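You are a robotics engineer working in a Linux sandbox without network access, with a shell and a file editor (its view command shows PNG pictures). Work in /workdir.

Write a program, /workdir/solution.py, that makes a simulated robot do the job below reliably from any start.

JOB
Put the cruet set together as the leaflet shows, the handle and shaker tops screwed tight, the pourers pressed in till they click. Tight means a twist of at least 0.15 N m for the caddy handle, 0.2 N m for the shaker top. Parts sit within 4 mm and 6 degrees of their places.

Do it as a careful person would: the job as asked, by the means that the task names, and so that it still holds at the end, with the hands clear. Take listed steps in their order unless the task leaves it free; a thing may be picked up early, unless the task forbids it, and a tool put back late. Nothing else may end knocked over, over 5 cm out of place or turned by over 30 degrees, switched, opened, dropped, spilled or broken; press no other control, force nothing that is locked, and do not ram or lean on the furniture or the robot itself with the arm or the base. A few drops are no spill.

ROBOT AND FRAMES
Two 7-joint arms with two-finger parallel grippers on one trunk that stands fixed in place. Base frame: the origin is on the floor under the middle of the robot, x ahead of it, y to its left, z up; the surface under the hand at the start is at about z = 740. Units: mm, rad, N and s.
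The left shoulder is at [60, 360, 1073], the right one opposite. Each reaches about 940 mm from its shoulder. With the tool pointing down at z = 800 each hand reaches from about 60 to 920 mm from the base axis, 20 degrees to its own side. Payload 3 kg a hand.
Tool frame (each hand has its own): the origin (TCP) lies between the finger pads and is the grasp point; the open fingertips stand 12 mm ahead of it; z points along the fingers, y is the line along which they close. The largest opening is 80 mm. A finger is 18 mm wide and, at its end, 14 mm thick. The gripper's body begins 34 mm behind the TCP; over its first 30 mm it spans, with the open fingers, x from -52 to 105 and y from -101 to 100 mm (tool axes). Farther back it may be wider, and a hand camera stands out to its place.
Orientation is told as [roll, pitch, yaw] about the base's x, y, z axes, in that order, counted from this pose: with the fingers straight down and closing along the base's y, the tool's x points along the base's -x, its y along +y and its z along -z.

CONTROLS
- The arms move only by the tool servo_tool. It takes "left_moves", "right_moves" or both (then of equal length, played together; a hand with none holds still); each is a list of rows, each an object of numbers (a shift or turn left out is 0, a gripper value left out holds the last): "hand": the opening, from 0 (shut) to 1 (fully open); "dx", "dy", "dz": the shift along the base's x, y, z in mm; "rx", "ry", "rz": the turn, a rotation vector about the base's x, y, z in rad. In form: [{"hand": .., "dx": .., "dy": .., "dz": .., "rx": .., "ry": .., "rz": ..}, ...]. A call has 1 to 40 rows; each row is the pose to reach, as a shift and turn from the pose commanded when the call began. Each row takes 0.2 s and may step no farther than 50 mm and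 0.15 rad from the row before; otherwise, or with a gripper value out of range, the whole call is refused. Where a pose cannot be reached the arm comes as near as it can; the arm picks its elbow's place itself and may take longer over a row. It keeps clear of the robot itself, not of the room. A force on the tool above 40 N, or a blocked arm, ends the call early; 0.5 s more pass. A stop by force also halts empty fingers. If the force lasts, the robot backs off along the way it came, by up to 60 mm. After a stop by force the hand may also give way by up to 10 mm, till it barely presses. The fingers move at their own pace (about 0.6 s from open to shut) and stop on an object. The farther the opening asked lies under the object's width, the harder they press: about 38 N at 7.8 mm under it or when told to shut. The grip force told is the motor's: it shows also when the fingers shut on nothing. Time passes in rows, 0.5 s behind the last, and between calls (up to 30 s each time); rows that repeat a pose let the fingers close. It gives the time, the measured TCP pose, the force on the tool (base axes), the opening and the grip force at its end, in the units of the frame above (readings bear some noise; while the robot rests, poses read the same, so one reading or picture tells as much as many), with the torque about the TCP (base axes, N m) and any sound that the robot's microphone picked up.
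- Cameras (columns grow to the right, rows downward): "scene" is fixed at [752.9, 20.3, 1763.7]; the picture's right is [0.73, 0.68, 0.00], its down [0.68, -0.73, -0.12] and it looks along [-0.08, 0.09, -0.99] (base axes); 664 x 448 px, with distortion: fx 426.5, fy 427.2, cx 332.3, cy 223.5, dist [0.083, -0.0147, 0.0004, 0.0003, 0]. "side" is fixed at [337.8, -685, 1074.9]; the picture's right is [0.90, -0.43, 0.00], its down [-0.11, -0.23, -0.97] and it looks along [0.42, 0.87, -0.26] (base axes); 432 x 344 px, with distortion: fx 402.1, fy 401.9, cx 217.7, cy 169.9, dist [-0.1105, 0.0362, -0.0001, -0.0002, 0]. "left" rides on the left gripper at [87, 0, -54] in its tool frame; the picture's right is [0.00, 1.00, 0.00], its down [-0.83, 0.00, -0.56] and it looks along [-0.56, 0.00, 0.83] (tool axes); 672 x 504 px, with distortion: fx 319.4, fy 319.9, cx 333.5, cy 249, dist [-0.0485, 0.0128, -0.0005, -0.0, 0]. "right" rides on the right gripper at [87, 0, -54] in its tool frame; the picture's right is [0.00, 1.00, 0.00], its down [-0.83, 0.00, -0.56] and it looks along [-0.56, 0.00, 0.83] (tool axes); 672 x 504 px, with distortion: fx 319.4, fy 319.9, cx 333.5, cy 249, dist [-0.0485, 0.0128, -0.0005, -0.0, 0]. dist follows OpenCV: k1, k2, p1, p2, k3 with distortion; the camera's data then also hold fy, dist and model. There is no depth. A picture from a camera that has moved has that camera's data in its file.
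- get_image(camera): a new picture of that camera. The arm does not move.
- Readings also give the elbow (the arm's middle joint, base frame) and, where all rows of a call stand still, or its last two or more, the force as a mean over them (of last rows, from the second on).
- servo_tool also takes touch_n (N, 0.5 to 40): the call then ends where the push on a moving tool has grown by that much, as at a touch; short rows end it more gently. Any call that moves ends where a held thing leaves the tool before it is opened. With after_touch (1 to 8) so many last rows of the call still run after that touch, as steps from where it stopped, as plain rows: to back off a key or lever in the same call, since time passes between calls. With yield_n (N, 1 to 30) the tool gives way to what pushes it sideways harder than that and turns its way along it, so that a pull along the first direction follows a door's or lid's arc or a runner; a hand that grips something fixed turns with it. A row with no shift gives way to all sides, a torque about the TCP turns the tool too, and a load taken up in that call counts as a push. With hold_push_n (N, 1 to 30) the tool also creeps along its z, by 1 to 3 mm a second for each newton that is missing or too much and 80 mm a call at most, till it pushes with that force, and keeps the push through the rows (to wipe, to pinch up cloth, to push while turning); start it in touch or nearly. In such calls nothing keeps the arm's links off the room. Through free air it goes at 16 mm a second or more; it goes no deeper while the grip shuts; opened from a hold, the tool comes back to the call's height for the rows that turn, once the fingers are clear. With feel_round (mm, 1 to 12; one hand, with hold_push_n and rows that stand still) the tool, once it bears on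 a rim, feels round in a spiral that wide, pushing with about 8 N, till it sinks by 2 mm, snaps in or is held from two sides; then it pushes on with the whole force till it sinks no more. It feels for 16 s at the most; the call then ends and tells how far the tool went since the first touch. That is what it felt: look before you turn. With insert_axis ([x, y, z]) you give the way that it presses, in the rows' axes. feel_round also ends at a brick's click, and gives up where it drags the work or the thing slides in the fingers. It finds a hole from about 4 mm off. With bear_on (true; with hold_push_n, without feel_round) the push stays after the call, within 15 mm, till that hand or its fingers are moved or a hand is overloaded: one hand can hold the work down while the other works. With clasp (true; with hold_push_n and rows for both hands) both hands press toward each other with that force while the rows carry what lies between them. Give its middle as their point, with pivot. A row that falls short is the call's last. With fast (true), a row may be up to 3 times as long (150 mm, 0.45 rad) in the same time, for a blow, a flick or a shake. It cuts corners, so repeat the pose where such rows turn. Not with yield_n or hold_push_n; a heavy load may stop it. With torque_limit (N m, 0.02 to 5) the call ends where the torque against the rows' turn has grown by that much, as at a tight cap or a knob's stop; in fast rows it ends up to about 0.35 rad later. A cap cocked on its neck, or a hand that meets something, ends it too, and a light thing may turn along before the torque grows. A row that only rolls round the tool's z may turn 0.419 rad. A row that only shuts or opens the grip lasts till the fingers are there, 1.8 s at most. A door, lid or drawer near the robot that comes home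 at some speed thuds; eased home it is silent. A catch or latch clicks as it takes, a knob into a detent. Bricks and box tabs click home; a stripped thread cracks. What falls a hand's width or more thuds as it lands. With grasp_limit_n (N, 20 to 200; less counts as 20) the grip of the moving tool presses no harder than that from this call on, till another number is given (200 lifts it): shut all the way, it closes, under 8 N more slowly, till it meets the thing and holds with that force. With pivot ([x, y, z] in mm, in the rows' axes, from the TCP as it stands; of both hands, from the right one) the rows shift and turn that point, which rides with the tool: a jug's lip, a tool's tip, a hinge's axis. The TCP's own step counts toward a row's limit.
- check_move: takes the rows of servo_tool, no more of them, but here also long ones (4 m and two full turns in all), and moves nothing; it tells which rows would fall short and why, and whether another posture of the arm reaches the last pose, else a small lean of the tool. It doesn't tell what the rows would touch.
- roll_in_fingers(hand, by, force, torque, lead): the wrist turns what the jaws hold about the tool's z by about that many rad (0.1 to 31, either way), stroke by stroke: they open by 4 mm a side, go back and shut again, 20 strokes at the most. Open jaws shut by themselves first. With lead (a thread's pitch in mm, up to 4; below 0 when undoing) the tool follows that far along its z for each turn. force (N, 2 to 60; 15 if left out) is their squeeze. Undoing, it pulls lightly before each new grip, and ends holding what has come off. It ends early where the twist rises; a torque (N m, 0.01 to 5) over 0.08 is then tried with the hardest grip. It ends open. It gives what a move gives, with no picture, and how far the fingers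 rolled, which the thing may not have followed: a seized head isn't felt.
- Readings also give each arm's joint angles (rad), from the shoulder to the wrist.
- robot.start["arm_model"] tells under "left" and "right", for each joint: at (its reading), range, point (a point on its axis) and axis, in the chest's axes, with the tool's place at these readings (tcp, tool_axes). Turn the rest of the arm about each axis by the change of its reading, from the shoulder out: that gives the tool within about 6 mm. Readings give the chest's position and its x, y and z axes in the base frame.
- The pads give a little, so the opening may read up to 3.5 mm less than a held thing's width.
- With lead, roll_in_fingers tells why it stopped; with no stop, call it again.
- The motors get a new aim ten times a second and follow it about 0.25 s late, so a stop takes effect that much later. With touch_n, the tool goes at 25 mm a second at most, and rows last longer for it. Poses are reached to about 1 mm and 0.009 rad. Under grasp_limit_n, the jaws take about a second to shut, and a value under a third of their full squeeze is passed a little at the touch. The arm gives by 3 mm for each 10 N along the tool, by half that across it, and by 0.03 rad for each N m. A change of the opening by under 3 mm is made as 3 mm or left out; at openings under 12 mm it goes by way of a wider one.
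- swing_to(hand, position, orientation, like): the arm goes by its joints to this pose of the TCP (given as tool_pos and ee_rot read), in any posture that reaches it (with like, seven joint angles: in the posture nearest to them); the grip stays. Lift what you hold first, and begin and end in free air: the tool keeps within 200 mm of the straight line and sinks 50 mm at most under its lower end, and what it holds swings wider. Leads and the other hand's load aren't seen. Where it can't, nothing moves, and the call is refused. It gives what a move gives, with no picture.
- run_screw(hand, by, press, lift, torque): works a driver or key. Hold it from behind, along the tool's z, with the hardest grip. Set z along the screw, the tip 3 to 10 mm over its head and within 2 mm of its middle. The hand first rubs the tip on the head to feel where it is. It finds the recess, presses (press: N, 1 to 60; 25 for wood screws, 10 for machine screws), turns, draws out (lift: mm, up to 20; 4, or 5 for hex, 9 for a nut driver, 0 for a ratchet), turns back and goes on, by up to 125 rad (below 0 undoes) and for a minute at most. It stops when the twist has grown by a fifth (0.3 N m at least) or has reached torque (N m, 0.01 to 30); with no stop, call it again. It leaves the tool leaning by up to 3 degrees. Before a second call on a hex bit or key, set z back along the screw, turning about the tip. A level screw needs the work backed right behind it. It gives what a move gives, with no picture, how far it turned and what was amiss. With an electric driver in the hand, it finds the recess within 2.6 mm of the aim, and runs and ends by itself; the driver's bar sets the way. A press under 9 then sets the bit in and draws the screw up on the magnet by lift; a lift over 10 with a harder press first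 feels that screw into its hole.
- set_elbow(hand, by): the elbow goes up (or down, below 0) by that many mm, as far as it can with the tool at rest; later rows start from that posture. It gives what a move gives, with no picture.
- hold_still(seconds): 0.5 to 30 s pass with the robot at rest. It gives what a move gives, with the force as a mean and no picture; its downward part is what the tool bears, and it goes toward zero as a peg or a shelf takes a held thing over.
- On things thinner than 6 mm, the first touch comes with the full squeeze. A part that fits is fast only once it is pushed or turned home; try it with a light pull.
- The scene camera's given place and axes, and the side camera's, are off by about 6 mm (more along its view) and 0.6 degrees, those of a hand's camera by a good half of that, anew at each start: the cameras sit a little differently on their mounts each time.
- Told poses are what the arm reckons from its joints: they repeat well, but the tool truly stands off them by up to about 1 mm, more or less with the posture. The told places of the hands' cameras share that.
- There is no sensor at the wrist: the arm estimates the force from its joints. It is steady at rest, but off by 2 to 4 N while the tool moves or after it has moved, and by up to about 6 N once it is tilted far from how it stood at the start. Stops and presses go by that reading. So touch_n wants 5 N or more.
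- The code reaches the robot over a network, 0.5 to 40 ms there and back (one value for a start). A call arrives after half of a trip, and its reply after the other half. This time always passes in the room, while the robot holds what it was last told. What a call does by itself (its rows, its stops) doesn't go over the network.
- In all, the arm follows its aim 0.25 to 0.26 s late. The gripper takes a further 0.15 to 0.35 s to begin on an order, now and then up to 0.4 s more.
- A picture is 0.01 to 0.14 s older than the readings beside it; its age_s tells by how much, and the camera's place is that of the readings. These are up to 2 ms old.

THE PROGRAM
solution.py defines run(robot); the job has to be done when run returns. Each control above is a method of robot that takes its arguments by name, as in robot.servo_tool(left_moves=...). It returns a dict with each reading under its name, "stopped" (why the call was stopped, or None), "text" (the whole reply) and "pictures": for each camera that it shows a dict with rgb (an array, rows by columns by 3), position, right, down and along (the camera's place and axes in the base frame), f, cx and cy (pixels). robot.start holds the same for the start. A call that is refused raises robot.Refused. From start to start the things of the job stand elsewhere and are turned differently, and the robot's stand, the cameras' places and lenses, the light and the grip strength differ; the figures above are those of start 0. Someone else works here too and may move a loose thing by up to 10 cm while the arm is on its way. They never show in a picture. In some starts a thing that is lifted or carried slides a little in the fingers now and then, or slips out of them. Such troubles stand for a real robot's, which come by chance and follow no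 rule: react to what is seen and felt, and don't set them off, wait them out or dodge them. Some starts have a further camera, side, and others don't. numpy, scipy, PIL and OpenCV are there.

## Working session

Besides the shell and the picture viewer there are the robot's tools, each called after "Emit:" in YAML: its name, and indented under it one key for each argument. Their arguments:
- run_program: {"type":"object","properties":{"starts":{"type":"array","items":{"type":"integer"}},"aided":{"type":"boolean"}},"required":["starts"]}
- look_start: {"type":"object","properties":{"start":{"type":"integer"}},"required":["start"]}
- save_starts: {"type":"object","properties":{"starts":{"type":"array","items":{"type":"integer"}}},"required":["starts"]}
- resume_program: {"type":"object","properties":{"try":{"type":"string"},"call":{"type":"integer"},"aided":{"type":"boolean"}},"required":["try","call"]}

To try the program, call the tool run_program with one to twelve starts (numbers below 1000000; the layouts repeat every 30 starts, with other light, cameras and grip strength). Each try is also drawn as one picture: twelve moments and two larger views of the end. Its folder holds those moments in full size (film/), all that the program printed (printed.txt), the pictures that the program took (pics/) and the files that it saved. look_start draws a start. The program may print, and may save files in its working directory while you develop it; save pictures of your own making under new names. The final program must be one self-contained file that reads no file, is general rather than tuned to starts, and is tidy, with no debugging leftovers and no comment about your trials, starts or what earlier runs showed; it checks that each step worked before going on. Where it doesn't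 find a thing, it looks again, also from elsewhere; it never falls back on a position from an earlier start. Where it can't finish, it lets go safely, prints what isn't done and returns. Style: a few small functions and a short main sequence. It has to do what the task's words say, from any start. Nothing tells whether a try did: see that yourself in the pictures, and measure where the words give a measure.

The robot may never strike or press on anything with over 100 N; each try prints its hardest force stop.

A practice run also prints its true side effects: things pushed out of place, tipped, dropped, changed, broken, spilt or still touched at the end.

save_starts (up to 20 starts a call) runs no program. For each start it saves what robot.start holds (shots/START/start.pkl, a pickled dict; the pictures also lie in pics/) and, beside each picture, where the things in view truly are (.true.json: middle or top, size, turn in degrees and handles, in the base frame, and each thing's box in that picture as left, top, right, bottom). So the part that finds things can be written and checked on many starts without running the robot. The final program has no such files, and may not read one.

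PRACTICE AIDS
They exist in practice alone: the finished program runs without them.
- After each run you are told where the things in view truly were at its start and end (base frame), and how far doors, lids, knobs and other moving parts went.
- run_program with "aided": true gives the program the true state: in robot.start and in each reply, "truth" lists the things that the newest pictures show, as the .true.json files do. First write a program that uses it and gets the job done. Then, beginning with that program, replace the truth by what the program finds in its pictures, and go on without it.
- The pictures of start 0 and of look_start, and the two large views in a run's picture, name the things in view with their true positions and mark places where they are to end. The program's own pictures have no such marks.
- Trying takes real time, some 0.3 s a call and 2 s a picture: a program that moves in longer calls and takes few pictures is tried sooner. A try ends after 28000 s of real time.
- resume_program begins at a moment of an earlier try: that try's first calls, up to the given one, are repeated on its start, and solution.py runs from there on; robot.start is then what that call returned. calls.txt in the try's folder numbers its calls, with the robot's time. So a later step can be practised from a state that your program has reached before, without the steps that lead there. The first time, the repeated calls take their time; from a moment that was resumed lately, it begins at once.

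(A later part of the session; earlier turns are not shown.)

```bash
cd /workdir; tail -n 40 runs/025_start*/kin.txt
```

```text
==> runs/025_start18/kin.txt <==
left first [0.1, 0.3, -0.0, 2.6, -1.0, 0.8, -0.3]
    [384.   454.   850.     0.    -0.87  -1.29] [-0.5, 0.1, -0.2, 2.7, 1.0, 1.0, -2.8]
    [384.   454.   812.     0.    -0.87  -1.29] [-0.5, 0.2, -0.1, 2.7, 1.1, 1.0, -2.9]
    swing 5 [ 399.6   419.9  1049.6     0.01    0.     -0.  ] [-0.1, -0.6, -0.1, 2.7, -0.1, 1.0, -0.1] [ -57.2  352.9 1378.1]
left first [0.0, 0.3, 0.0, 2.6, -1.0, 0.8, -0.3]
    [394.   229.   900.     0.    -0.87  -2.77] [0.2, 0.2, -0.1, 2.3, 0.4, 1.4, -2.9]
    [394.   229.   900.     0.    -0.87  -2.17] [0.2, 0.1, -0.1, 2.6, 0.8, 1.2, -2.7]
    swing 5 [ 399.8  420.2 1049.6    0.     0.     0. ] [-0.1, -0.6, -0.1, 2.7, -0.0, 1.0, -0.1] [ -56.9  353.1 1377.9]
left first [0.0, 0.3, 0.0, 2.6, -1.0, 0.8, -0.3]
    [394.   119.   900.     0.    -0.87  -3.03] [0.3, 0.3, 0.1, 2.2, 0.4, 1.5, -2.8]
    [394.   119.   900.     0.    -0.87  -3.73] [0.4, 0.4, 0.2, 2.0, -0.0, 1.6, -3.1]
    swing 6 [ 399.9  420.1 1049.6   -0.     0.    -0. ] [-0.1, -0.6, -0.1, 2.7, -0.0, 1.0, -0.1] [ -56.9  351.9 1378.1]
right first [0.8, 0.4, 0.2, 2.4, -1.1, 0.9, -0.3]
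    [ 384.   -106.    850.      0.     -0.87    2.24] [-0.5, 0.4, 0.9, 2.5, 0.8, 0.8, -2.5]
    [ 384.   -106.    812.      0.     -0.87    2.24] [-0.5, 0.5, 0.8, 2.5, 0.7, 0.7, -2.5]
    swing 5 [ 399.9 -419.7 1049.9    0.     0.     0. ] [-0.1, -0.6, -0.1, 2.7, -0.0, 1.0, -0.1] [ -57.1 -354.  1378.1]
right first [0.6, 0.5, 0.4, 2.4, -1.1, 1.0, -0.3]
    [449.   174.   900.     0.    -0.87   3.34] [0.5, 1.4, 0.8, 0.6, -0.2, 2.0, -2.3]
    [449.   174.   900.     0.    -0.87   2.74] [0.1, 1.0, 0.9, 1.5, 0.0, 1.2, -1.9]
    swing 4 [ 399.6 -420.4 1049.8    0.    -0.     0. ] [-0.1, -0.6, -0.1, 2.7, -0.0, 1.0, -0.1] [ -57.  -353.1 1377.9]

==> runs/025_start24/kin.txt <==
left first [0.4, 0.5, 0.1, 2.4, -1.0, 0.9, -0.4]
    [473.   233.   850.     0.    -0.87  -1.87] [-0.9, 0.4, 0.9, 2.5, 0.7, 0.8, -2.5]
    [473.   233.   812.     0.    -0.87  -1.87] [-0.8, 0.5, 0.8, 2.4, 0.7, 0.7, -2.5]
    swing 5 [ 400.   419.7 1050.5   -0.     0.    -0. ] [-0.1, -0.6, -0.1, 2.7, -0.0, 1.1, -0.1] [ -56.9  354.  1378.1]
left first [0.4, 0.5, 0.2, 2.3, -1.1, 0.9, -0.4]
    [483.     8.   900.     0.    -0.87  -3.09] [-0.1, 0.9, 0.8, 1.6, -0.0, 1.6, -2.4]
    [483.     8.   900.     0.    -0.87  -2.49] [-0.3, 0.7, 0.9, 2.0, 0.3, 1.1, -2.1]
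    swing 4 [ 400.1  420.2 1050.1    0.    -0.    -0. ] [-0.1, -0.6, -0.1, 2.7, -0.0, 1.0, -0.1] [ -57.   352.9 1378.1]
left first [0.4, 0.5, 0.2, 2.3, -1.1, 0.9, -0.4]
    [ 483.   -102.    900.      0.     -0.87   -3.23] [0.2, 1.1, 0.8, 1.1, -0.1, 1.8, -2.3]
    the left hand fell short [480.9  -99.   899.2   -0.01  -0.87  -3.72] [0.6, 1.3, 0.5, 0.5, -0.2, 2.2, -2.8]
    swing the left hand fell short
right first [0.3, 0.4, 0.1, 2.4, -1.0, 0.9, -0.4]
    [ 473.   -327.    850.      0.     -0.87    1.65] [-0.9, 0.3, 0.7, 2.5, 0.9, 0.9, -2.6]
    [ 473.   -327.    812.      0.     -0.87    1.65] [-0.8, 0.4, 0.6, 2.5, 0.8, 0.8, -2.6]
    swing 5 [ 400.  -419.7 1049.5   -0.     0.     0. ] [-0.1, -0.6, -0.1, 2.7, -0.0, 1.0, -0.1] [ -57.2 -353.1 1378.1]
right first [0.2, 0.4, 0.1, 2.4, -1.0, 0.9, -0.4]
    [538.   -47.   900.     0.    -0.87   2.98] [-0.1, 0.9, 0.8, 1.5, -0.0, 1.6, -2.4]
    [538.   -47.   900.     0.    -0.87   2.38] [-0.4, 0.7, 0.8, 1.9, 0.3, 1.1, -2.2]
    swing 4 [ 399.6 -420.  1049.8    0.    -0.     0. ] [-0.1, -0.6, -0.1, 2.7, -0.0, 1.0, -0.1] [ -58.1 -353.  1377.9]

==> runs/025_start27/kin.txt <==
left first [0.1, 0.5, -0.0, 2.3, -1.0, 0.8, -0.5]
    [516.   440.   850.    -0.    -0.87  -1.4 ] [-1.2, 0.4, 0.7, 2.4, 0.7, 0.9, -2.4]
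    [516.   440.   812.    -0.    -0.87  -1.4 ] [-1.1, 0.6, 0.7, 2.3, 0.7, 0.8, -2.5]
    swing 5 [ 400.6  419.8 1050.1   -0.     0.    -0. ] [-0.1, -0.6, -0.1, 2.7, -0.0, 1.0, -0.1] [ -55.9  354.  1378.1]
left first [0.1, 0.5, -0.0, 2.3, -1.0, 0.9, -0.5]
    [526.   215.   900.     0.    -0.87  -2.7 ] [-0.5, 0.6, 0.7, 1.9, 0.1, 1.5, -2.5]
    [526.   215.   900.     0.    -0.87  -2.1 ] [-0.6, 0.4, 0.7, 2.2, 0.6, 1.1, -2.4]
    swing 5 [ 399.8  419.9 1049.6    0.     0.    -0. ] [-0.1, -0.6, -0.1, 2.7, -0.0, 1.0, -0.1] [ -57.  354. 1378.]
left first [0.1, 0.5, -0.0, 2.3, -1.0, 0.9, -0.5]
    [526.   105.   900.     0.    -0.87  -2.9 ] [-0.3, 0.8, 0.7, 1.7, 0.1, 1.5, -2.4]
    [526.   105.   900.     0.    -0.87  -3.6 ] [-0.0, 0.9, 0.7, 1.4, -0.4, 1.9, -2.8]
    swing 5 [ 400.   420.6 1049.9   -0.    -0.     0. ] [-0.1, -0.6, -0.1, 2.7, -0.0, 1.0, -0.1] [ -56.9  354.1 1378. ]
right first [0.6, 0.6, 0.1, 2.1, -1.0, 0.9, -0.5]
    [ 516.   -120.    850.      0.     -0.87    2.06] [-0.7, 0.7, 1.0, 2.2, 0.3, 0.8, -2.1]
    [ 516.   -120.    812.      0.     -0.87    2.06] [-0.7, 0.8, 0.9, 2.2, 0.3, 0.7, -2.1]
    swing 5 [ 399.7 -419.9 1049.8    0.     0.    -0. ] [-0.1, -0.6, -0.1, 2.7, -0.0, 1.0, -0.1] [ -55.9 -352.9 1378.1]
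right first [0.5, 0.6, 0.3, 2.1, -1.1, 1.0, -0.5]
    the right hand fell short [569.8  129.9  887.2    0.    -0.67   3.04] [0.4, 1.4, 0.7, 0.4, -0.2, 1.9, -2.3]
    swing the right hand fell short

==> runs/025_start28/kin.txt <==
left first [0.2, 0.3, 0.2, 2.7, -1.1, 0.8, -0.2]
    [371.   344.   850.     0.    -0.87  -1.62] [-0.0, 0.1, -0.3, 2.8, 1.0, 1.0, -2.8]
    [371.   344.   812.     0.    -0.87  -1.62] [-0.0, 0.2, -0.3, 2.7, 1.1, 1.0, -2.9]
    swing 5 [ 399.7  420.  1049.8    0.     0.    -0. ] [-0.1, -0.6, -0.1, 2.7, -0.0, 1.0, -0.1] [ -57.   353.1 1378. ]
left first [0.2, 0.3, 0.2, 2.7, -1.1, 0.8, -0.2]
    [381.   119.   900.     0.    -0.87  -3.04] [0.3, 0.3, 0.1, 2.2, 0.4, 1.4, -2.8]
    [381.   119.   900.     0.    -0.87  -2.44] [0.2, 0.1, 0.1, 2.4, 0.8, 1.2, -2.6]
    swing 5 [ 400.6  420.1 1049.7    0.    -0.     0. ] [-0.1, -0.6, -0.1, 2.7, -0.0, 1.0, -0.1] [ -57.4  352.1 1378.1]
left first [0.2, 0.3, 0.2, 2.7, -1.1, 0.8, -0.2]
    [381.     9.   900.     0.    -0.87  -3.23] [0.3, 0.5, 0.4, 1.9, 0.3, 1.5, -2.6]
    [381.     9.   900.     0.    -0.87  -3.93] [0.4, 0.6, 0.5, 1.7, -0.2, 1.7, -2.9]
    swing 6 [ 399.9  420.3 1049.4    0.     0.     0. ] [-0.1, -0.6, -0.1, 2.7, -0.0, 1.0, -0.1] [ -56.   353.  1377.8]
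right first [0.5, 0.4, 0.3, 2.6, -1.1, 0.9, -0.2]
    [ 371.   -216.    850.      0.     -0.87    2.  ] [-0.2, 0.1, 0.3, 2.7, 1.0, 1.0, -2.7]
    [ 371.   -216.    812.      0.     -0.87    2.  ] [-0.2, 0.3, 0.3, 2.6, 1.0, 0.9, -2.8]
    swing 5 [ 400.  -419.4 1050.     0.    -0.    -0. ] [-0.1, -0.6, -0.1, 2.7, -0.0, 1.0, -0.1] [ -57.9 -353.9 1378.2]
right first [0.4, 0.4, 0.4, 2.6, -1.1, 0.9, -0.2]
    [436.    64.   900.     0.    -0.87   3.25] [0.1, 0.9, 0.8, 1.5, -0.0, 1.6, -2.4]
    [436.    64.   900.     0.    -0.87   2.65] [-0.1, 0.7, 0.9, 1.9, 0.3, 1.1, -2.1]
    swing 4 [ 399.8 -420.3 1050.2   -0.    -0.    -0. ] [-0.1, -0.6, -0.1, 2.7, -0.0, 1.0, -0.1] [ -57.1 -352.9 1378. ]
```

```bash
cd /workdir && ls && cat build.sh && cat p_vision.py
```

```text
build.sh
data.py
devlib.py
drops.py
e1.py
e10.py
e11.py
e12.py
e13.py
e14.py
e2.py
e3.py
e4.py
e5.py
e6.py
e7.py
e8.py
e9.py
fitdim.py
hooks.py
log.txt
mk.sh
mkdrops.py
mock.py
mont.py
mounts.pkl
old
old_vision.py
p_arm.py
p_job.py
p_job_partial.py
p_vision.py
pics
rl.py
runs
shots
solution.py
start0
stop_early.py
t1.py
t10.py
t11.py
t12.py
t13.py
t14.py
t15.py
t16.py
t17.py
t18.py
t2.py
t3.py
t4.py
t5.py
t6.py
t7.py
t8.py
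t9.py
t_list.py
tools.py
v
#!/bin/bash
cd /workdir
if [ "$1" = dev ]; then shift; cat p_vision.py p_arm.py p_job.py "$@" > solution.py; else cat p_vision.py p_arm.py p_job.py | grep -v '# dev$' > solution.py; fi
python3 -c "import solution" && wc -l solution.py
"""Assembles the cruet set: base, gallery plate, handle, jars, shaker tops, bottles, pourers.

Lengths are in mm and angles in rad. A part's place is the middle of its foot. A hand's pose is
[x, y, z, roll, pitch, yaw]; with all angles at zero the fingers point down and the camera is at the back.
"""
from contextlib import suppress
from dataclasses import dataclass

import cv2
import numpy as np
from scipy.spatial.distance import cdist
from scipy.spatial.transform import Rotation as Rot

UP = np.array([0.0, 0.0, 1.0])
TABLE = 740.0
np.set_printoptions(precision=2, suppress=True, linewidth=200, legacy="1.25")  # dev
log = lambda *a, f=open("log.txt", "w", buffering=1): print(*a, file=f)  # dev


def heading(angle):
    return np.array([np.cos(angle), np.sin(angle), 0.0])


def azimuth(vector):
    return np.arctan2(vector[1], vector[0])


def span(vector):
    return np.hypot(vector[0], vector[1])


def wrap(angle, period=2 * np.pi):
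    return (angle + period / 2) % period - period / 2


def spin(yaw, pitch=0.0):
    return Rot.from_euler("ZY", [yaw, pitch])


# ---------------------------------------------------------------- shapes

def solid(profile, half=0.0, at=(0.0, 0.0), spacing=3.0):
    """Edge points of a (radius, height) profile swept round an axis, or round a square of that half width.

    A row holds the place, the edge's direction, the normals of its two faces, and 1 for a crease.
    """
    profile = np.array(profile, float)
    steps = np.diff(profile, axis=0)
    faces = steps[:, ::-1] * [1, -1] / np.hypot(*steps.T)[:, None]
    centre, rows = np.array([*at, 0.0]), []

    def normal(face, angle):
        return face[0] * heading(angle) + face[1] * UP

    for (r, z), below, above in zip(profile[1:-1], faces, faces[1:]):
        count = max(3, round(r * np.pi / 2 / spacing))
        for side in np.arange(4) * np.pi / 2:
            out, along = heading(side), heading(side + np.pi / 2)
            rim = [(half * out + s * along, side) for s in np.arange(spacing / 2 - half, half, spacing)]
            rim += [(half * (out + along), side + (k + 0.5) / count * np.pi / 2) for k in range(count)]
            rows += [[*(centre + p + r * heading(a) + z * UP), *heading(a + np.pi / 2),
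                      *normal(below, a), *normal(above, a), below @ above < 0.86] for p, a in rim]
    for start, step, face in zip(profile, steps, faces):
        count = round(abs(step[1]) / spacing) if face[0] > 0 and not half else 0
        for r, z in (start + step * (k + 0.5) / count for k in range(count)):
            rows += [[*(centre + r * heading(a) + z * UP), *normal(step / np.hypot(*step), a),
                      *normal(face, a - np.pi / 24), *normal(face, a + np.pi / 24), 0]
                     for a in np.arange(24) * np.pi / 12]
    return np.array(rows)


def bore(radius, height, at):
    return solid([(radius + 5, height), (radius, height), (radius, 0), (radius + 5, 0)], at=at, spacing=4)


@dataclass(eq=False)
class Kind:
    """What is known of one sort of part."""
    edges: np.ndarray
    floor: float                # height of its foot as it is laid out
    grip: float                 # height over the foot at which it is taken
    width: float                # the opening when it is held there
    entry: float = 0.0          # how far its foot sinks from the rim of its seat to where it rests
    proud: float = 0.0          # how far it sinks from there as it is fastened
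    waist: float = 0.0          # where along it it is taken when it lies
    seen: float = 0.36          # the agreement with a picture from which it counts as found
    tint: tuple = (-1, 1, -1)   # least and most red over green, least green over blue
    period: float = 0.0         # the turn after which it looks the same; 0 if it is round
    profile: np.ndarray = None

    def __post_init__(self):
        self.height, self.girth = self.edges[:, 2].max(), span(self.edges.T).max()
        filled = np.vstack([self.edges[:, :3] * (k, k, 1) for k in np.linspace(1, 0, 8)])
        self.bulk = filled[np.unique(np.round(filled / 8), axis=0, return_index=True)[1]]


def turned(profile, mouth, **facts):
    top = profile[-1][1]
    edges = solid([(0, 0), *profile, (mouth, top)] + [(mouth, top - 1)] * (mouth > 0))
    return Kind(edges, profile=np.array(profile, float), **facts)


BASE = Kind(np.vstack([solid([(0, 0), (30, 0), (30, 16), (0, 16)], half=45, spacing=4),
                       solid([(12, 16), (12, 50), (0, 50)], spacing=6), solid([(3, 58), (3, 68), (0, 68)], spacing=5)]),
            floor=TABLE, grip=46, width=23.5, seen=0.6, tint=(-0.01, 0.09, 0.07), period=np.pi / 2)
PLATE = Kind(np.vstack([solid([(0, 0), (28.7, 0), (28.7, 7.4), (0, 7.4)], half=43.3, spacing=4),
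                        bore(24.2, 7, (-39, 39)), bore(24.2, 7, (39, -39)), bore(20, 7, (39, 39)), bore(20, 7, (-39, -39))]),
             floor=755, grip=5, width=65, entry=8, seen=0.55, tint=(0.06, 1, 0.06), period=np.pi)
HANDLE = turned([(10.5, 0), (10.5, 13), (6, 20), (6, 95), (14.5, 99), (14.5, 113), (10, 118)], 0,
                floor=745, grip=106.5, width=28.8, entry=4, proud=6, waist=106, tint=(0, 1, 0.05))
JAR = turned([(16, 0), (19, 3), (19, 74.5), (15, 78.5), (15, 90)], 13, floor=745, grip=75, width=37.3, entry=42, waist=66)
TOP = turned([(19, 0), (19, 14.8), (16.1, 18)], 1.4, floor=745, grip=15, width=37, entry=7, proud=4, waist=15, seen=0.5)
OIL, VINEGAR = (turned([(21, 0), (23, 2), (23, 85), (18.5, 94), (11.5, 105.5), (11.5, 122)], 8,
                       floor=745, grip=118, width=22.5, entry=42, waist=80, seen=0.42, tint=tint)
                for tint in ((-1, -0.05, 0.1), (0, 1, 0.08)))
POURER = turned([(6.5, 0), (8, 14), (11.5, 14), (11.5, 23), (9, 25), (4.5, 25), (2.5, 56)], 1.6,
                floor=747, grip=28, width=21.6, entry=12.6, proud=1.4, waist=27, seen=0.32)


# ---------------------------------------------------------------- seeing

class View:
    """One picture, with the camera's place corrected by the mount's measured shift and turn."""

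    def __init__(self, data, mount=np.zeros(6)):
        self.data, self.mount = data, np.array(mount, float)
        self.axes = np.array([data["right"], data["down"], data["along"]], float)
        self.eye = data["position"] + self.mount[:3] @ self.axes
        self.rgb = cv2.GaussianBlur(data["rgb"].astype(np.float32), (0, 0), 0.7)
        self.rgb *= 100 / np.median(self.rgb.max(axis=2))
        gx, gy = (cv2.Sobel(self.rgb, cv2.CV_32F, *d, scale=1 / 8) for d in ((1, 0), (0, 1)))
        xx, yy, xy = (cv2.GaussianBlur(g.sum(2), (0, 0), 0.9) for g in (gx * gx, gy * gy, gx * gy))
        strength = xx + yy + 3 * np.median(xx + yy) + 1.5
        self.grain = np.dstack([xx - yy, 2 * xy]) / strength[..., None]

    def project(self, points, mount=None):
        mount = self.mount if mount is None else mount
        axes = Rot.from_rotvec(mount[3:]).as_matrix() @ self.axes
        q = (points - (self.data["position"] + mount[:3] @ self.axes)) @ axes.T
        depth = np.maximum(q[..., 2], 1.0)
        x, y = np.clip(q[..., 0] / depth, -2, 2), np.clip(q[..., 1] / depth, -2, 2)
        k1, k2, p1, p2, k3 = self.data.get("dist", np.zeros(5))
        r = x * x + y * y
        scale = 1 + r * (k1 + r * (k2 + r * k3))
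        u = x * scale + 2 * p1 * x * y + p2 * (r + 2 * x * x)
        v = y * scale + 2 * p2 * x * y + p1 * (r + 2 * y * y)
        return np.stack([self.data["f"] * u + self.data["cx"],
                         self.data.get("fy", self.data["f"]) * v + self.data["cy"]], -1)

    def outline(self, kind, place, turn):
        """The part's edge points that the camera sees, with their unit normals in the picture."""
        eye = turn.inv().apply(self.eye - place)
        first, second = (((eye - kind.edges[:, :3]) * kind.edges[:, k:k + 3]).sum(1) > 0 for k in (6, 9))
        seen = kind.edges[(first != second) | (first & (kind.edges[:, 12] > 0))]
        if kind.profile is not None:
            rays = seen[:, :3] + np.geomspace(0.01, 0.4, 16)[:, None, None] * (eye - seen[:, :3])
            girth = np.interp(rays[..., 2], kind.profile[:, 1], kind.profile[:, 0], 0, 0)
            seen = seen[(np.hypot(rays[..., 0], rays[..., 1]) > girth - 0.7).all(0)]
        points = place + turn.apply(seen[:, :3])
        along = self.project(points + 0.1 * turn.apply(seen[:, 3:6])) - self.project(points)
        return seen[:, :3], along[:, ::-1] * [1, -1] / (np.hypot(*along.T)[:, None] + 1e-12)


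def sample(image, pixels):
    return cv2.remap(image, pixels.astype(np.float32), None, cv2.INTER_LINEAR, borderMode=cv2.BORDER_CONSTANT)


def agreement(view, kind, places, turn, grain=None, most=1000):
    """How well the picture's edges run along the part's outline, at each of some neighbouring places."""
    points, normals = view.outline(kind, places.mean(0), turn)
    some = np.linspace(0, len(points) - 1, min(most, len(points))).astype(int)
    found = sample(view.grain if grain is None else grain, view.project(places[:, None] + turn.apply(points[some])))
    nx, ny = normals[some].T
    return (found[..., 0] * (nx * nx - ny * ny) + found[..., 1] * 2 * nx * ny).mean(1)


def match(views, kind, place, turn):
    return np.mean([agreement(view, kind, place[None], turn)[0] for view in views])


def nearest_edges(view, pixels, normals, reach):
    """For each point the distance along its normal to the best edge within reach, and that edge's weight."""
    steps = np.arange(-reach - 1, reach + 1.01, 0.5)
    colours = sample(view.rgb, pixels[:, None] + steps[None, :, None] * normals[:, None])
    slope = np.linalg.norm(colours[:, 2:] - colours[:, :-2], axis=2)
    peak = (slope[:, 1:-1] >= slope[:, :-2]) & (slope[:, 1:-1] > slope[:, 2:])
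    merit = peak * slope[:, 1:-1] * np.exp(-(steps[2:-2] / reach) ** 2)
    rows, best = np.arange(len(pixels)), merit.argmax(1)
    left, mid, right = (slope[rows, best + k] for k in range(3))
    offset = steps[best + 2] + 0.25 * (right - left) / np.maximum(2 * mid - left - right, 1e-6)
    inside = (colours.sum(2) > 0).all(1) & (merit.max(1) > 0)
    return np.where(inside, offset, 0), inside * mid ** 2 / (mid ** 2 + 30)


def refine(views, kind, place, turn, freedom, reaches=(4, 2, 2), axes=Rot.identity(), mount_freedom=(0,) * 6):
    """Fits the part's outline to the pictures' edges; returns its place and turn, and the change of the mount.

    A freedom tells how far each shift along the axes, and each turn about them, may well be off.
    """
    scale = np.array([*freedom, *mount_freedom], float)
    free = np.eye(12)[scale > 0] * scale
    x = np.zeros(len(free))

    def state(x):
        change = x @ free
        return place + axes.apply(change[:3]), Rot.from_rotvec(axes.apply(change[3:6])) * turn, change[6:]

    def pixels(view, points, x):
        p, r, mount = state(x)
        return view.project(p + r.apply(points), view.mount + mount)

    for reach in reaches:
        slopes, gaps, weights = [], [], []
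        for view in views:
            points, normals = view.outline(kind, *state(x)[:2])
            now = pixels(view, points, x)
            gap, weight = nearest_edges(view, now, normals, reach)
            slopes.append(np.array([((pixels(view, points, x + d) - now) * normals).sum(1) / 1e-3
                                    for d in 1e-3 * np.eye(len(x))]).T)
            gaps.append(gap)
            weights.append(weight)
        slopes, gaps, weights = np.vstack(slopes), np.hstack(gaps), np.hstack(weights)
        step = np.zeros(len(x))
        for spread in np.geomspace(reach, max(0.4, reach / 5), 8):
            w = weights / (1 + ((gaps - slopes @ step) / spread) ** 2) ** 2
            step = np.linalg.solve(slopes.T @ (w[:, None] * slopes) + np.eye(len(x)), slopes.T @ (w * gaps) - x)
        x = x + step
    return state(x)


def tinted(view, kind, places, turn):
    """Whether the picture has the part's colour where the part would be, at each place."""
    probes = ([28 * heading(a) + 10 * UP for a in np.arange(4) * np.pi / 2] if kind.period
              else np.outer([0.4, 0.6, 0.7, 0.9], kind.height * UP))
    colour = np.median(sample(view.rgb, view.project(places[:, None] + turn.apply(probes))), axis=1)
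    red, green, blue = colour.T / np.maximum(colour.sum(1), 1)
    return (kind.tint[0] < red - green) & (red - green < kind.tint[1]) & (green - blue > kind.tint[2]) & (green > 0)


def leeway(kind, turn):
    """How far a resting part may be off in a fit; one that stands on its foot keeps to its floor."""
    if kind is PLATE or turn.apply(UP)[2] < 0.7:
        return 3, 3, 2, 0.04, 0.04, 0.1
    return 3, 3, 0, 0, 0, 0.1 * bool(kind.period)


def search(views, kind, centre, radius, turns, taken=(), step=3.0):
    """The best match (agreement, place, turn) of a part whose foot is level with the centre, off the taken places."""
    grains = [cv2.GaussianBlur(v.grain, (0, 0), 0.4 * step * v.data["f"] / np.linalg.norm(v.eye - centre)) for v in views]
    side = np.arange(-7.5, 8) * step
    tile = np.array([(x, y, 0) for x in side for y in side])
    ticks = np.arange(-np.ceil(radius / 16 / step), np.ceil(radius / 16 / step) + 1) * 16 * step
    rough = []
    for middles in (centre + tile + (x, y, 0) for x in ticks for y in ticks):
        free = span((middles - centre).T) <= radius
        for place in taken:
            free &= span((middles - place).T) > 22
        for turn in turns if free.any() else ():
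            places = middles[free] - turn.apply(kind.height / 2 * UP) * [1, 1, 0]
            places = places[np.any([tinted(view, kind, places, turn) for view in views], axis=0)]
            if len(places):
                scores = sum(agreement(view, kind, places, turn, grain, most=90) for view, grain in zip(views, grains))
                rough.append((scores.max(), places[scores.argmax()], turn))
    found = [(0.0, centre, turns[0])]
    for _, place, turn in sorted(rough, key=lambda m: -m[0])[:8]:
        place, turn, _ = refine(views, kind, place, turn, leeway(kind, turn), (6, 3, 2, 2))
        found.append((match(views, kind, place, turn), place, turn))
    log("   search", [(round(m[0], 2), *m[1].round()) for m in sorted(found, key=lambda m: -m[0])[:4]])  # dev
    return max(found, key=lambda m: m[0])
```

```bash
cd /workdir && cat p_arm.py
```

```text
# ---------------------------------------------------------------- moving

ALOFT = 933.0       # what is higher than this clears every part
SKIM = 768.0        # what is higher than this clears the trays


class Trouble(Exception):
    """A step did not go as it should."""


@dataclass(eq=False)
class Part:
    name: str
    kind: Kind
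    host: "Part" = None         # the part that it goes on
    offset: tuple = (0, 0, 0)   # its place on the host
    place: np.ndarray = None
    turn: Rot = Rot.identity()
    handled: bool = False       # it has left the place where it was laid out
    seated: bool = False
    wound: float = 0.0          # how far it has been turned on its thread
    fast: bool = False

    @property
    def seat(self):
        return self.host.place + self.host.turn.apply(self.offset)

    @property
    def rest(self):
        """Its seat, or just over it as long as it is not fastened."""
        return self.seat + self.kind.proud * (not self.fast) * UP

    @property
    def axis(self):
        return self.turn.apply(UP)

    @property
    def middle(self):
        return self.place + self.axis * self.kind.height / 2

    @property
    def lying(self):
        return self.axis[2] < 0.7

    @property
    def grip_point(self):
        return self.place + self.axis * (self.kind.waist if self.lying else self.kind.grip)


def turn_of(pose):
    return Rot.from_euler("xyz", pose[3:])


def hand_points(opening):
    """Points that fill the hand's body, its front box, its camera and its fingers, in the hand's axes."""
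    boxes = [(-20, 20, -101, 101, 34, 64), (30, 52, -20, 20, 45, 83), (-110, -72, -20, 20, 48, 85)]
    boxes += [(-9, 9, side * opening / 2, side * (opening / 2 + thick), low, high)
              for side in (-1, 1) for thick, low, high in ((14, -12, 8), (28, 8, 34))]
    grids = (np.meshgrid(*(np.linspace(a, b, int(abs(b - a) / 11) + 2) for a, b in zip(box[::2], box[1::2]))) for box in boxes)
    return np.vstack([np.reshape(grid, (3, -1)).T for grid in grids])


def level(pose, height):
    return np.array([*pose[:2], height, *pose[3:]])


def lowest(pose, points=hand_points(0)):
    return pose[2] + turn_of(pose).apply(points)[:, 2].min()


def aloft(pose):
    """The pose raised, if need be, till the empty hand clears every part."""
    return level(pose, pose[2] + max(ALOFT - lowest(pose), 0))


def gaps(points, pose, parts):
    """From each of the hand's points to each point of the parts nearby: how far aside it is, and how far above."""
    near = [p for p in parts if span(p.middle - pose[:3]) < 230]
    cloud = np.vstack([np.zeros((1, 3))] + [p.place + p.turn.apply(p.kind.bulk) for p in near])
    points = pose[:3] + turn_of(pose).apply(points)
    return cdist(points[:, :2], cloud[:, :2]), points[:, 2:] - cloud[:, 2]


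def subdivide(poses, step):
    """The straight way from the first pose through the others, in steps of one row."""
    path = []
    for a, b in zip(poses, poses[1:]):
        count = int(np.ceil(max(np.linalg.norm((b - a)[:3]) / step, np.linalg.norm((b - a)[3:]) / 0.13) - 1e-6))
        path += [a + (b - a) * (k + 1) / count for k in range(count)]
    return path


class Arm:
    def __init__(self, robot, name):
        self.robot, self.name, self.reply = robot, name, robot.start
        self.side = 1 if name == "left" else -1
        self.shoulder = np.array([60.0, 360.0 * self.side, 1073.0])
        self.mount = np.zeros(6)
        self.load = None        # the held part
        self.hold = None        # its place and turn in the hand's axes
        self.width = 0.0        # the opening at which it was taken
        self.spare = None       # a free spot of the table on this arm's side

    def read(self, what):
        return np.array(self.reply[f"{self.name}_{what}"])

    def posed(self, place, turn):
        """The pose, with its yaw counted within the range of this arm's wrist."""
        roll, pitch, yaw = turn.as_euler("xyz")
        return np.array([*place, roll, pitch, wrap(yaw + 1.3 * self.side) - 1.3 * self.side])

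    @property
    def pose(self):
        return self.posed(self.read("tool_pos"), Rot.from_euler("xyz", self.read("ee_rot")))

    def over(self, point, yaw):
        """The pose with the fingers down at a point; they lean outward where the arm would fall short."""
        return self.posed(point, spin(yaw, -np.clip((span(point - self.shoulder) - 770) / 200, 0, 0.6)))

    def bringing(self, place, turn):
        """The pose that brings the held part to this place and turn."""
        hand = turn * self.hold[1].inv()
        return self.posed(place - hand.apply(self.hold[0]), hand)

    def can_twist_to(self, pose):
        return -3.4 < self.side * (pose[5] - azimuth(pose[:3] - self.shoulder)) < 1.8

    def servo(self, rows, **options):
        self.reply = self.robot.servo_tool(**{f"{self.name}_moves": rows}, **options)
        if self.reply["stopped"] or "heard" in self.reply["text"]:  # dev
            log("   stop", self.reply["time"], self.pose, self.read("ft_force"), self.reply["stopped"], [l for l in self.reply["text"].split("\n") if "heard" in l])  # dev
        if self.load:
            pose, part = self.pose, self.load
            part.place, part.turn = pose[:3] + turn_of(pose).apply(self.hold[0]), turn_of(pose) * self.hold[1]
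            if abs(self.read("gripper_width") - self.width) > 3:
                part.place = part.place - (part.kind.height - part.kind.grip + 12) * UP
                self.take(part if self.read("gripper_width") > 3 else None)
                raise Trouble(f"the {part.name} slipped in the fingers")
        return self.reply["stopped"]

    def play(self, poses, **options):
        """Runs through the poses, one to a row; returns why the call was stopped, if it was."""
        now = self.pose
        changes = ([*(pose - now)[:3], *(turn_of(pose) * turn_of(now).inv()).as_rotvec()] for pose in poses)
        return self.servo([dict(zip(("dx", "dy", "dz", "rx", "ry", "rz"), map(float, c))) for c in changes], **options)

    def move(self, *poses, slack=4.0, **options):
        """Goes straight through the poses, making good a miss once; tells whether a touch stopped it near the last."""
        path, stopped, may_miss = subdivide([self.pose, *poses], 40), None, True
        while path:
            turns = np.cumsum([0] + [np.linalg.norm((b - a)[3:]) for a, b in zip(path, path[1:])])
            count = min(39, np.searchsorted(turns, 2.9))
            rows, path = path[:count], path[count:]
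            stopped = self.play(rows + rows[-1:], **options)
            miss = np.abs(self.pose - rows[-1])
            if miss[:3].max() > (slack if stopped else 4) or miss[3:].max() > 0.08:
                log("   miss", self.pose, rows[-1], [l for l in self.reply["text"].split("\n") if "reach" in l or "joint an" in l and self.name in l])  # dev
                if stopped or not may_miss:
                    raise Trouble(f"the {self.name} hand " + ("met something" if stopped else "fell short"))
                path, may_miss = subdivide([self.pose, rows[-1]], 40) + path, False
        return bool(stopped)

    def travel(self, pose):
        """Takes the empty hand to a pose by way of the free air over the parts."""
        self.move(aloft(self.pose), aloft(pose), pose)

    def sink(self, depth, force, step=2.0):
        """Goes straight down till the push has grown by the force; tells whether it has."""
        count = min(int(np.ceil(depth / step)), 38)
        return bool(self.servo([{"dz": -depth * min(k / count, 1)} for k in range(1, count + 3)], touch_n=force))

    def grip(self, opening):
        if opening:
            self.load = None
        self.servo([{"hand": min(opening / 80, 1.0)}])

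    def take(self, part):
        """Notes how the part sits in the hand."""
        back = turn_of(self.pose).inv()
        self.load, self.width = part, self.read("gripper_width")
        self.hold = part and (back.apply(part.place - self.pose[:3]), back * part.turn)

    def park(self):
        rest = self.over(np.array([400.0, 420.0 * self.side, 1050.0]), 0)
        if np.abs(self.pose - rest).max() > 5:
            self.travel(rest)

    def look(self):
        """A picture from the hand's camera, whose place is reckoned from the TCP so that the two agree."""
        reply = self.robot.get_image(camera=self.name)
        data = reply["pictures"][self.name]
        position = self.pose[:3] - np.dot([42.0, 93.5], [data["down"], data["along"]])
        note(self, reply)  # dev
        return View({**data, "position": position}, self.mount)

    def look_at(self, centre, back, swing, height):
        """A picture taken short of a place, swung round it from the side of the shoulder."""
        yaw = azimuth(centre - self.shoulder) + swing
        self.travel(self.over(np.array([*(centre - back * heading(yaw))[:2], height]), yaw))
        if self.read("gripper_width") < 75:
            self.grip(80)
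        return self.look()
```

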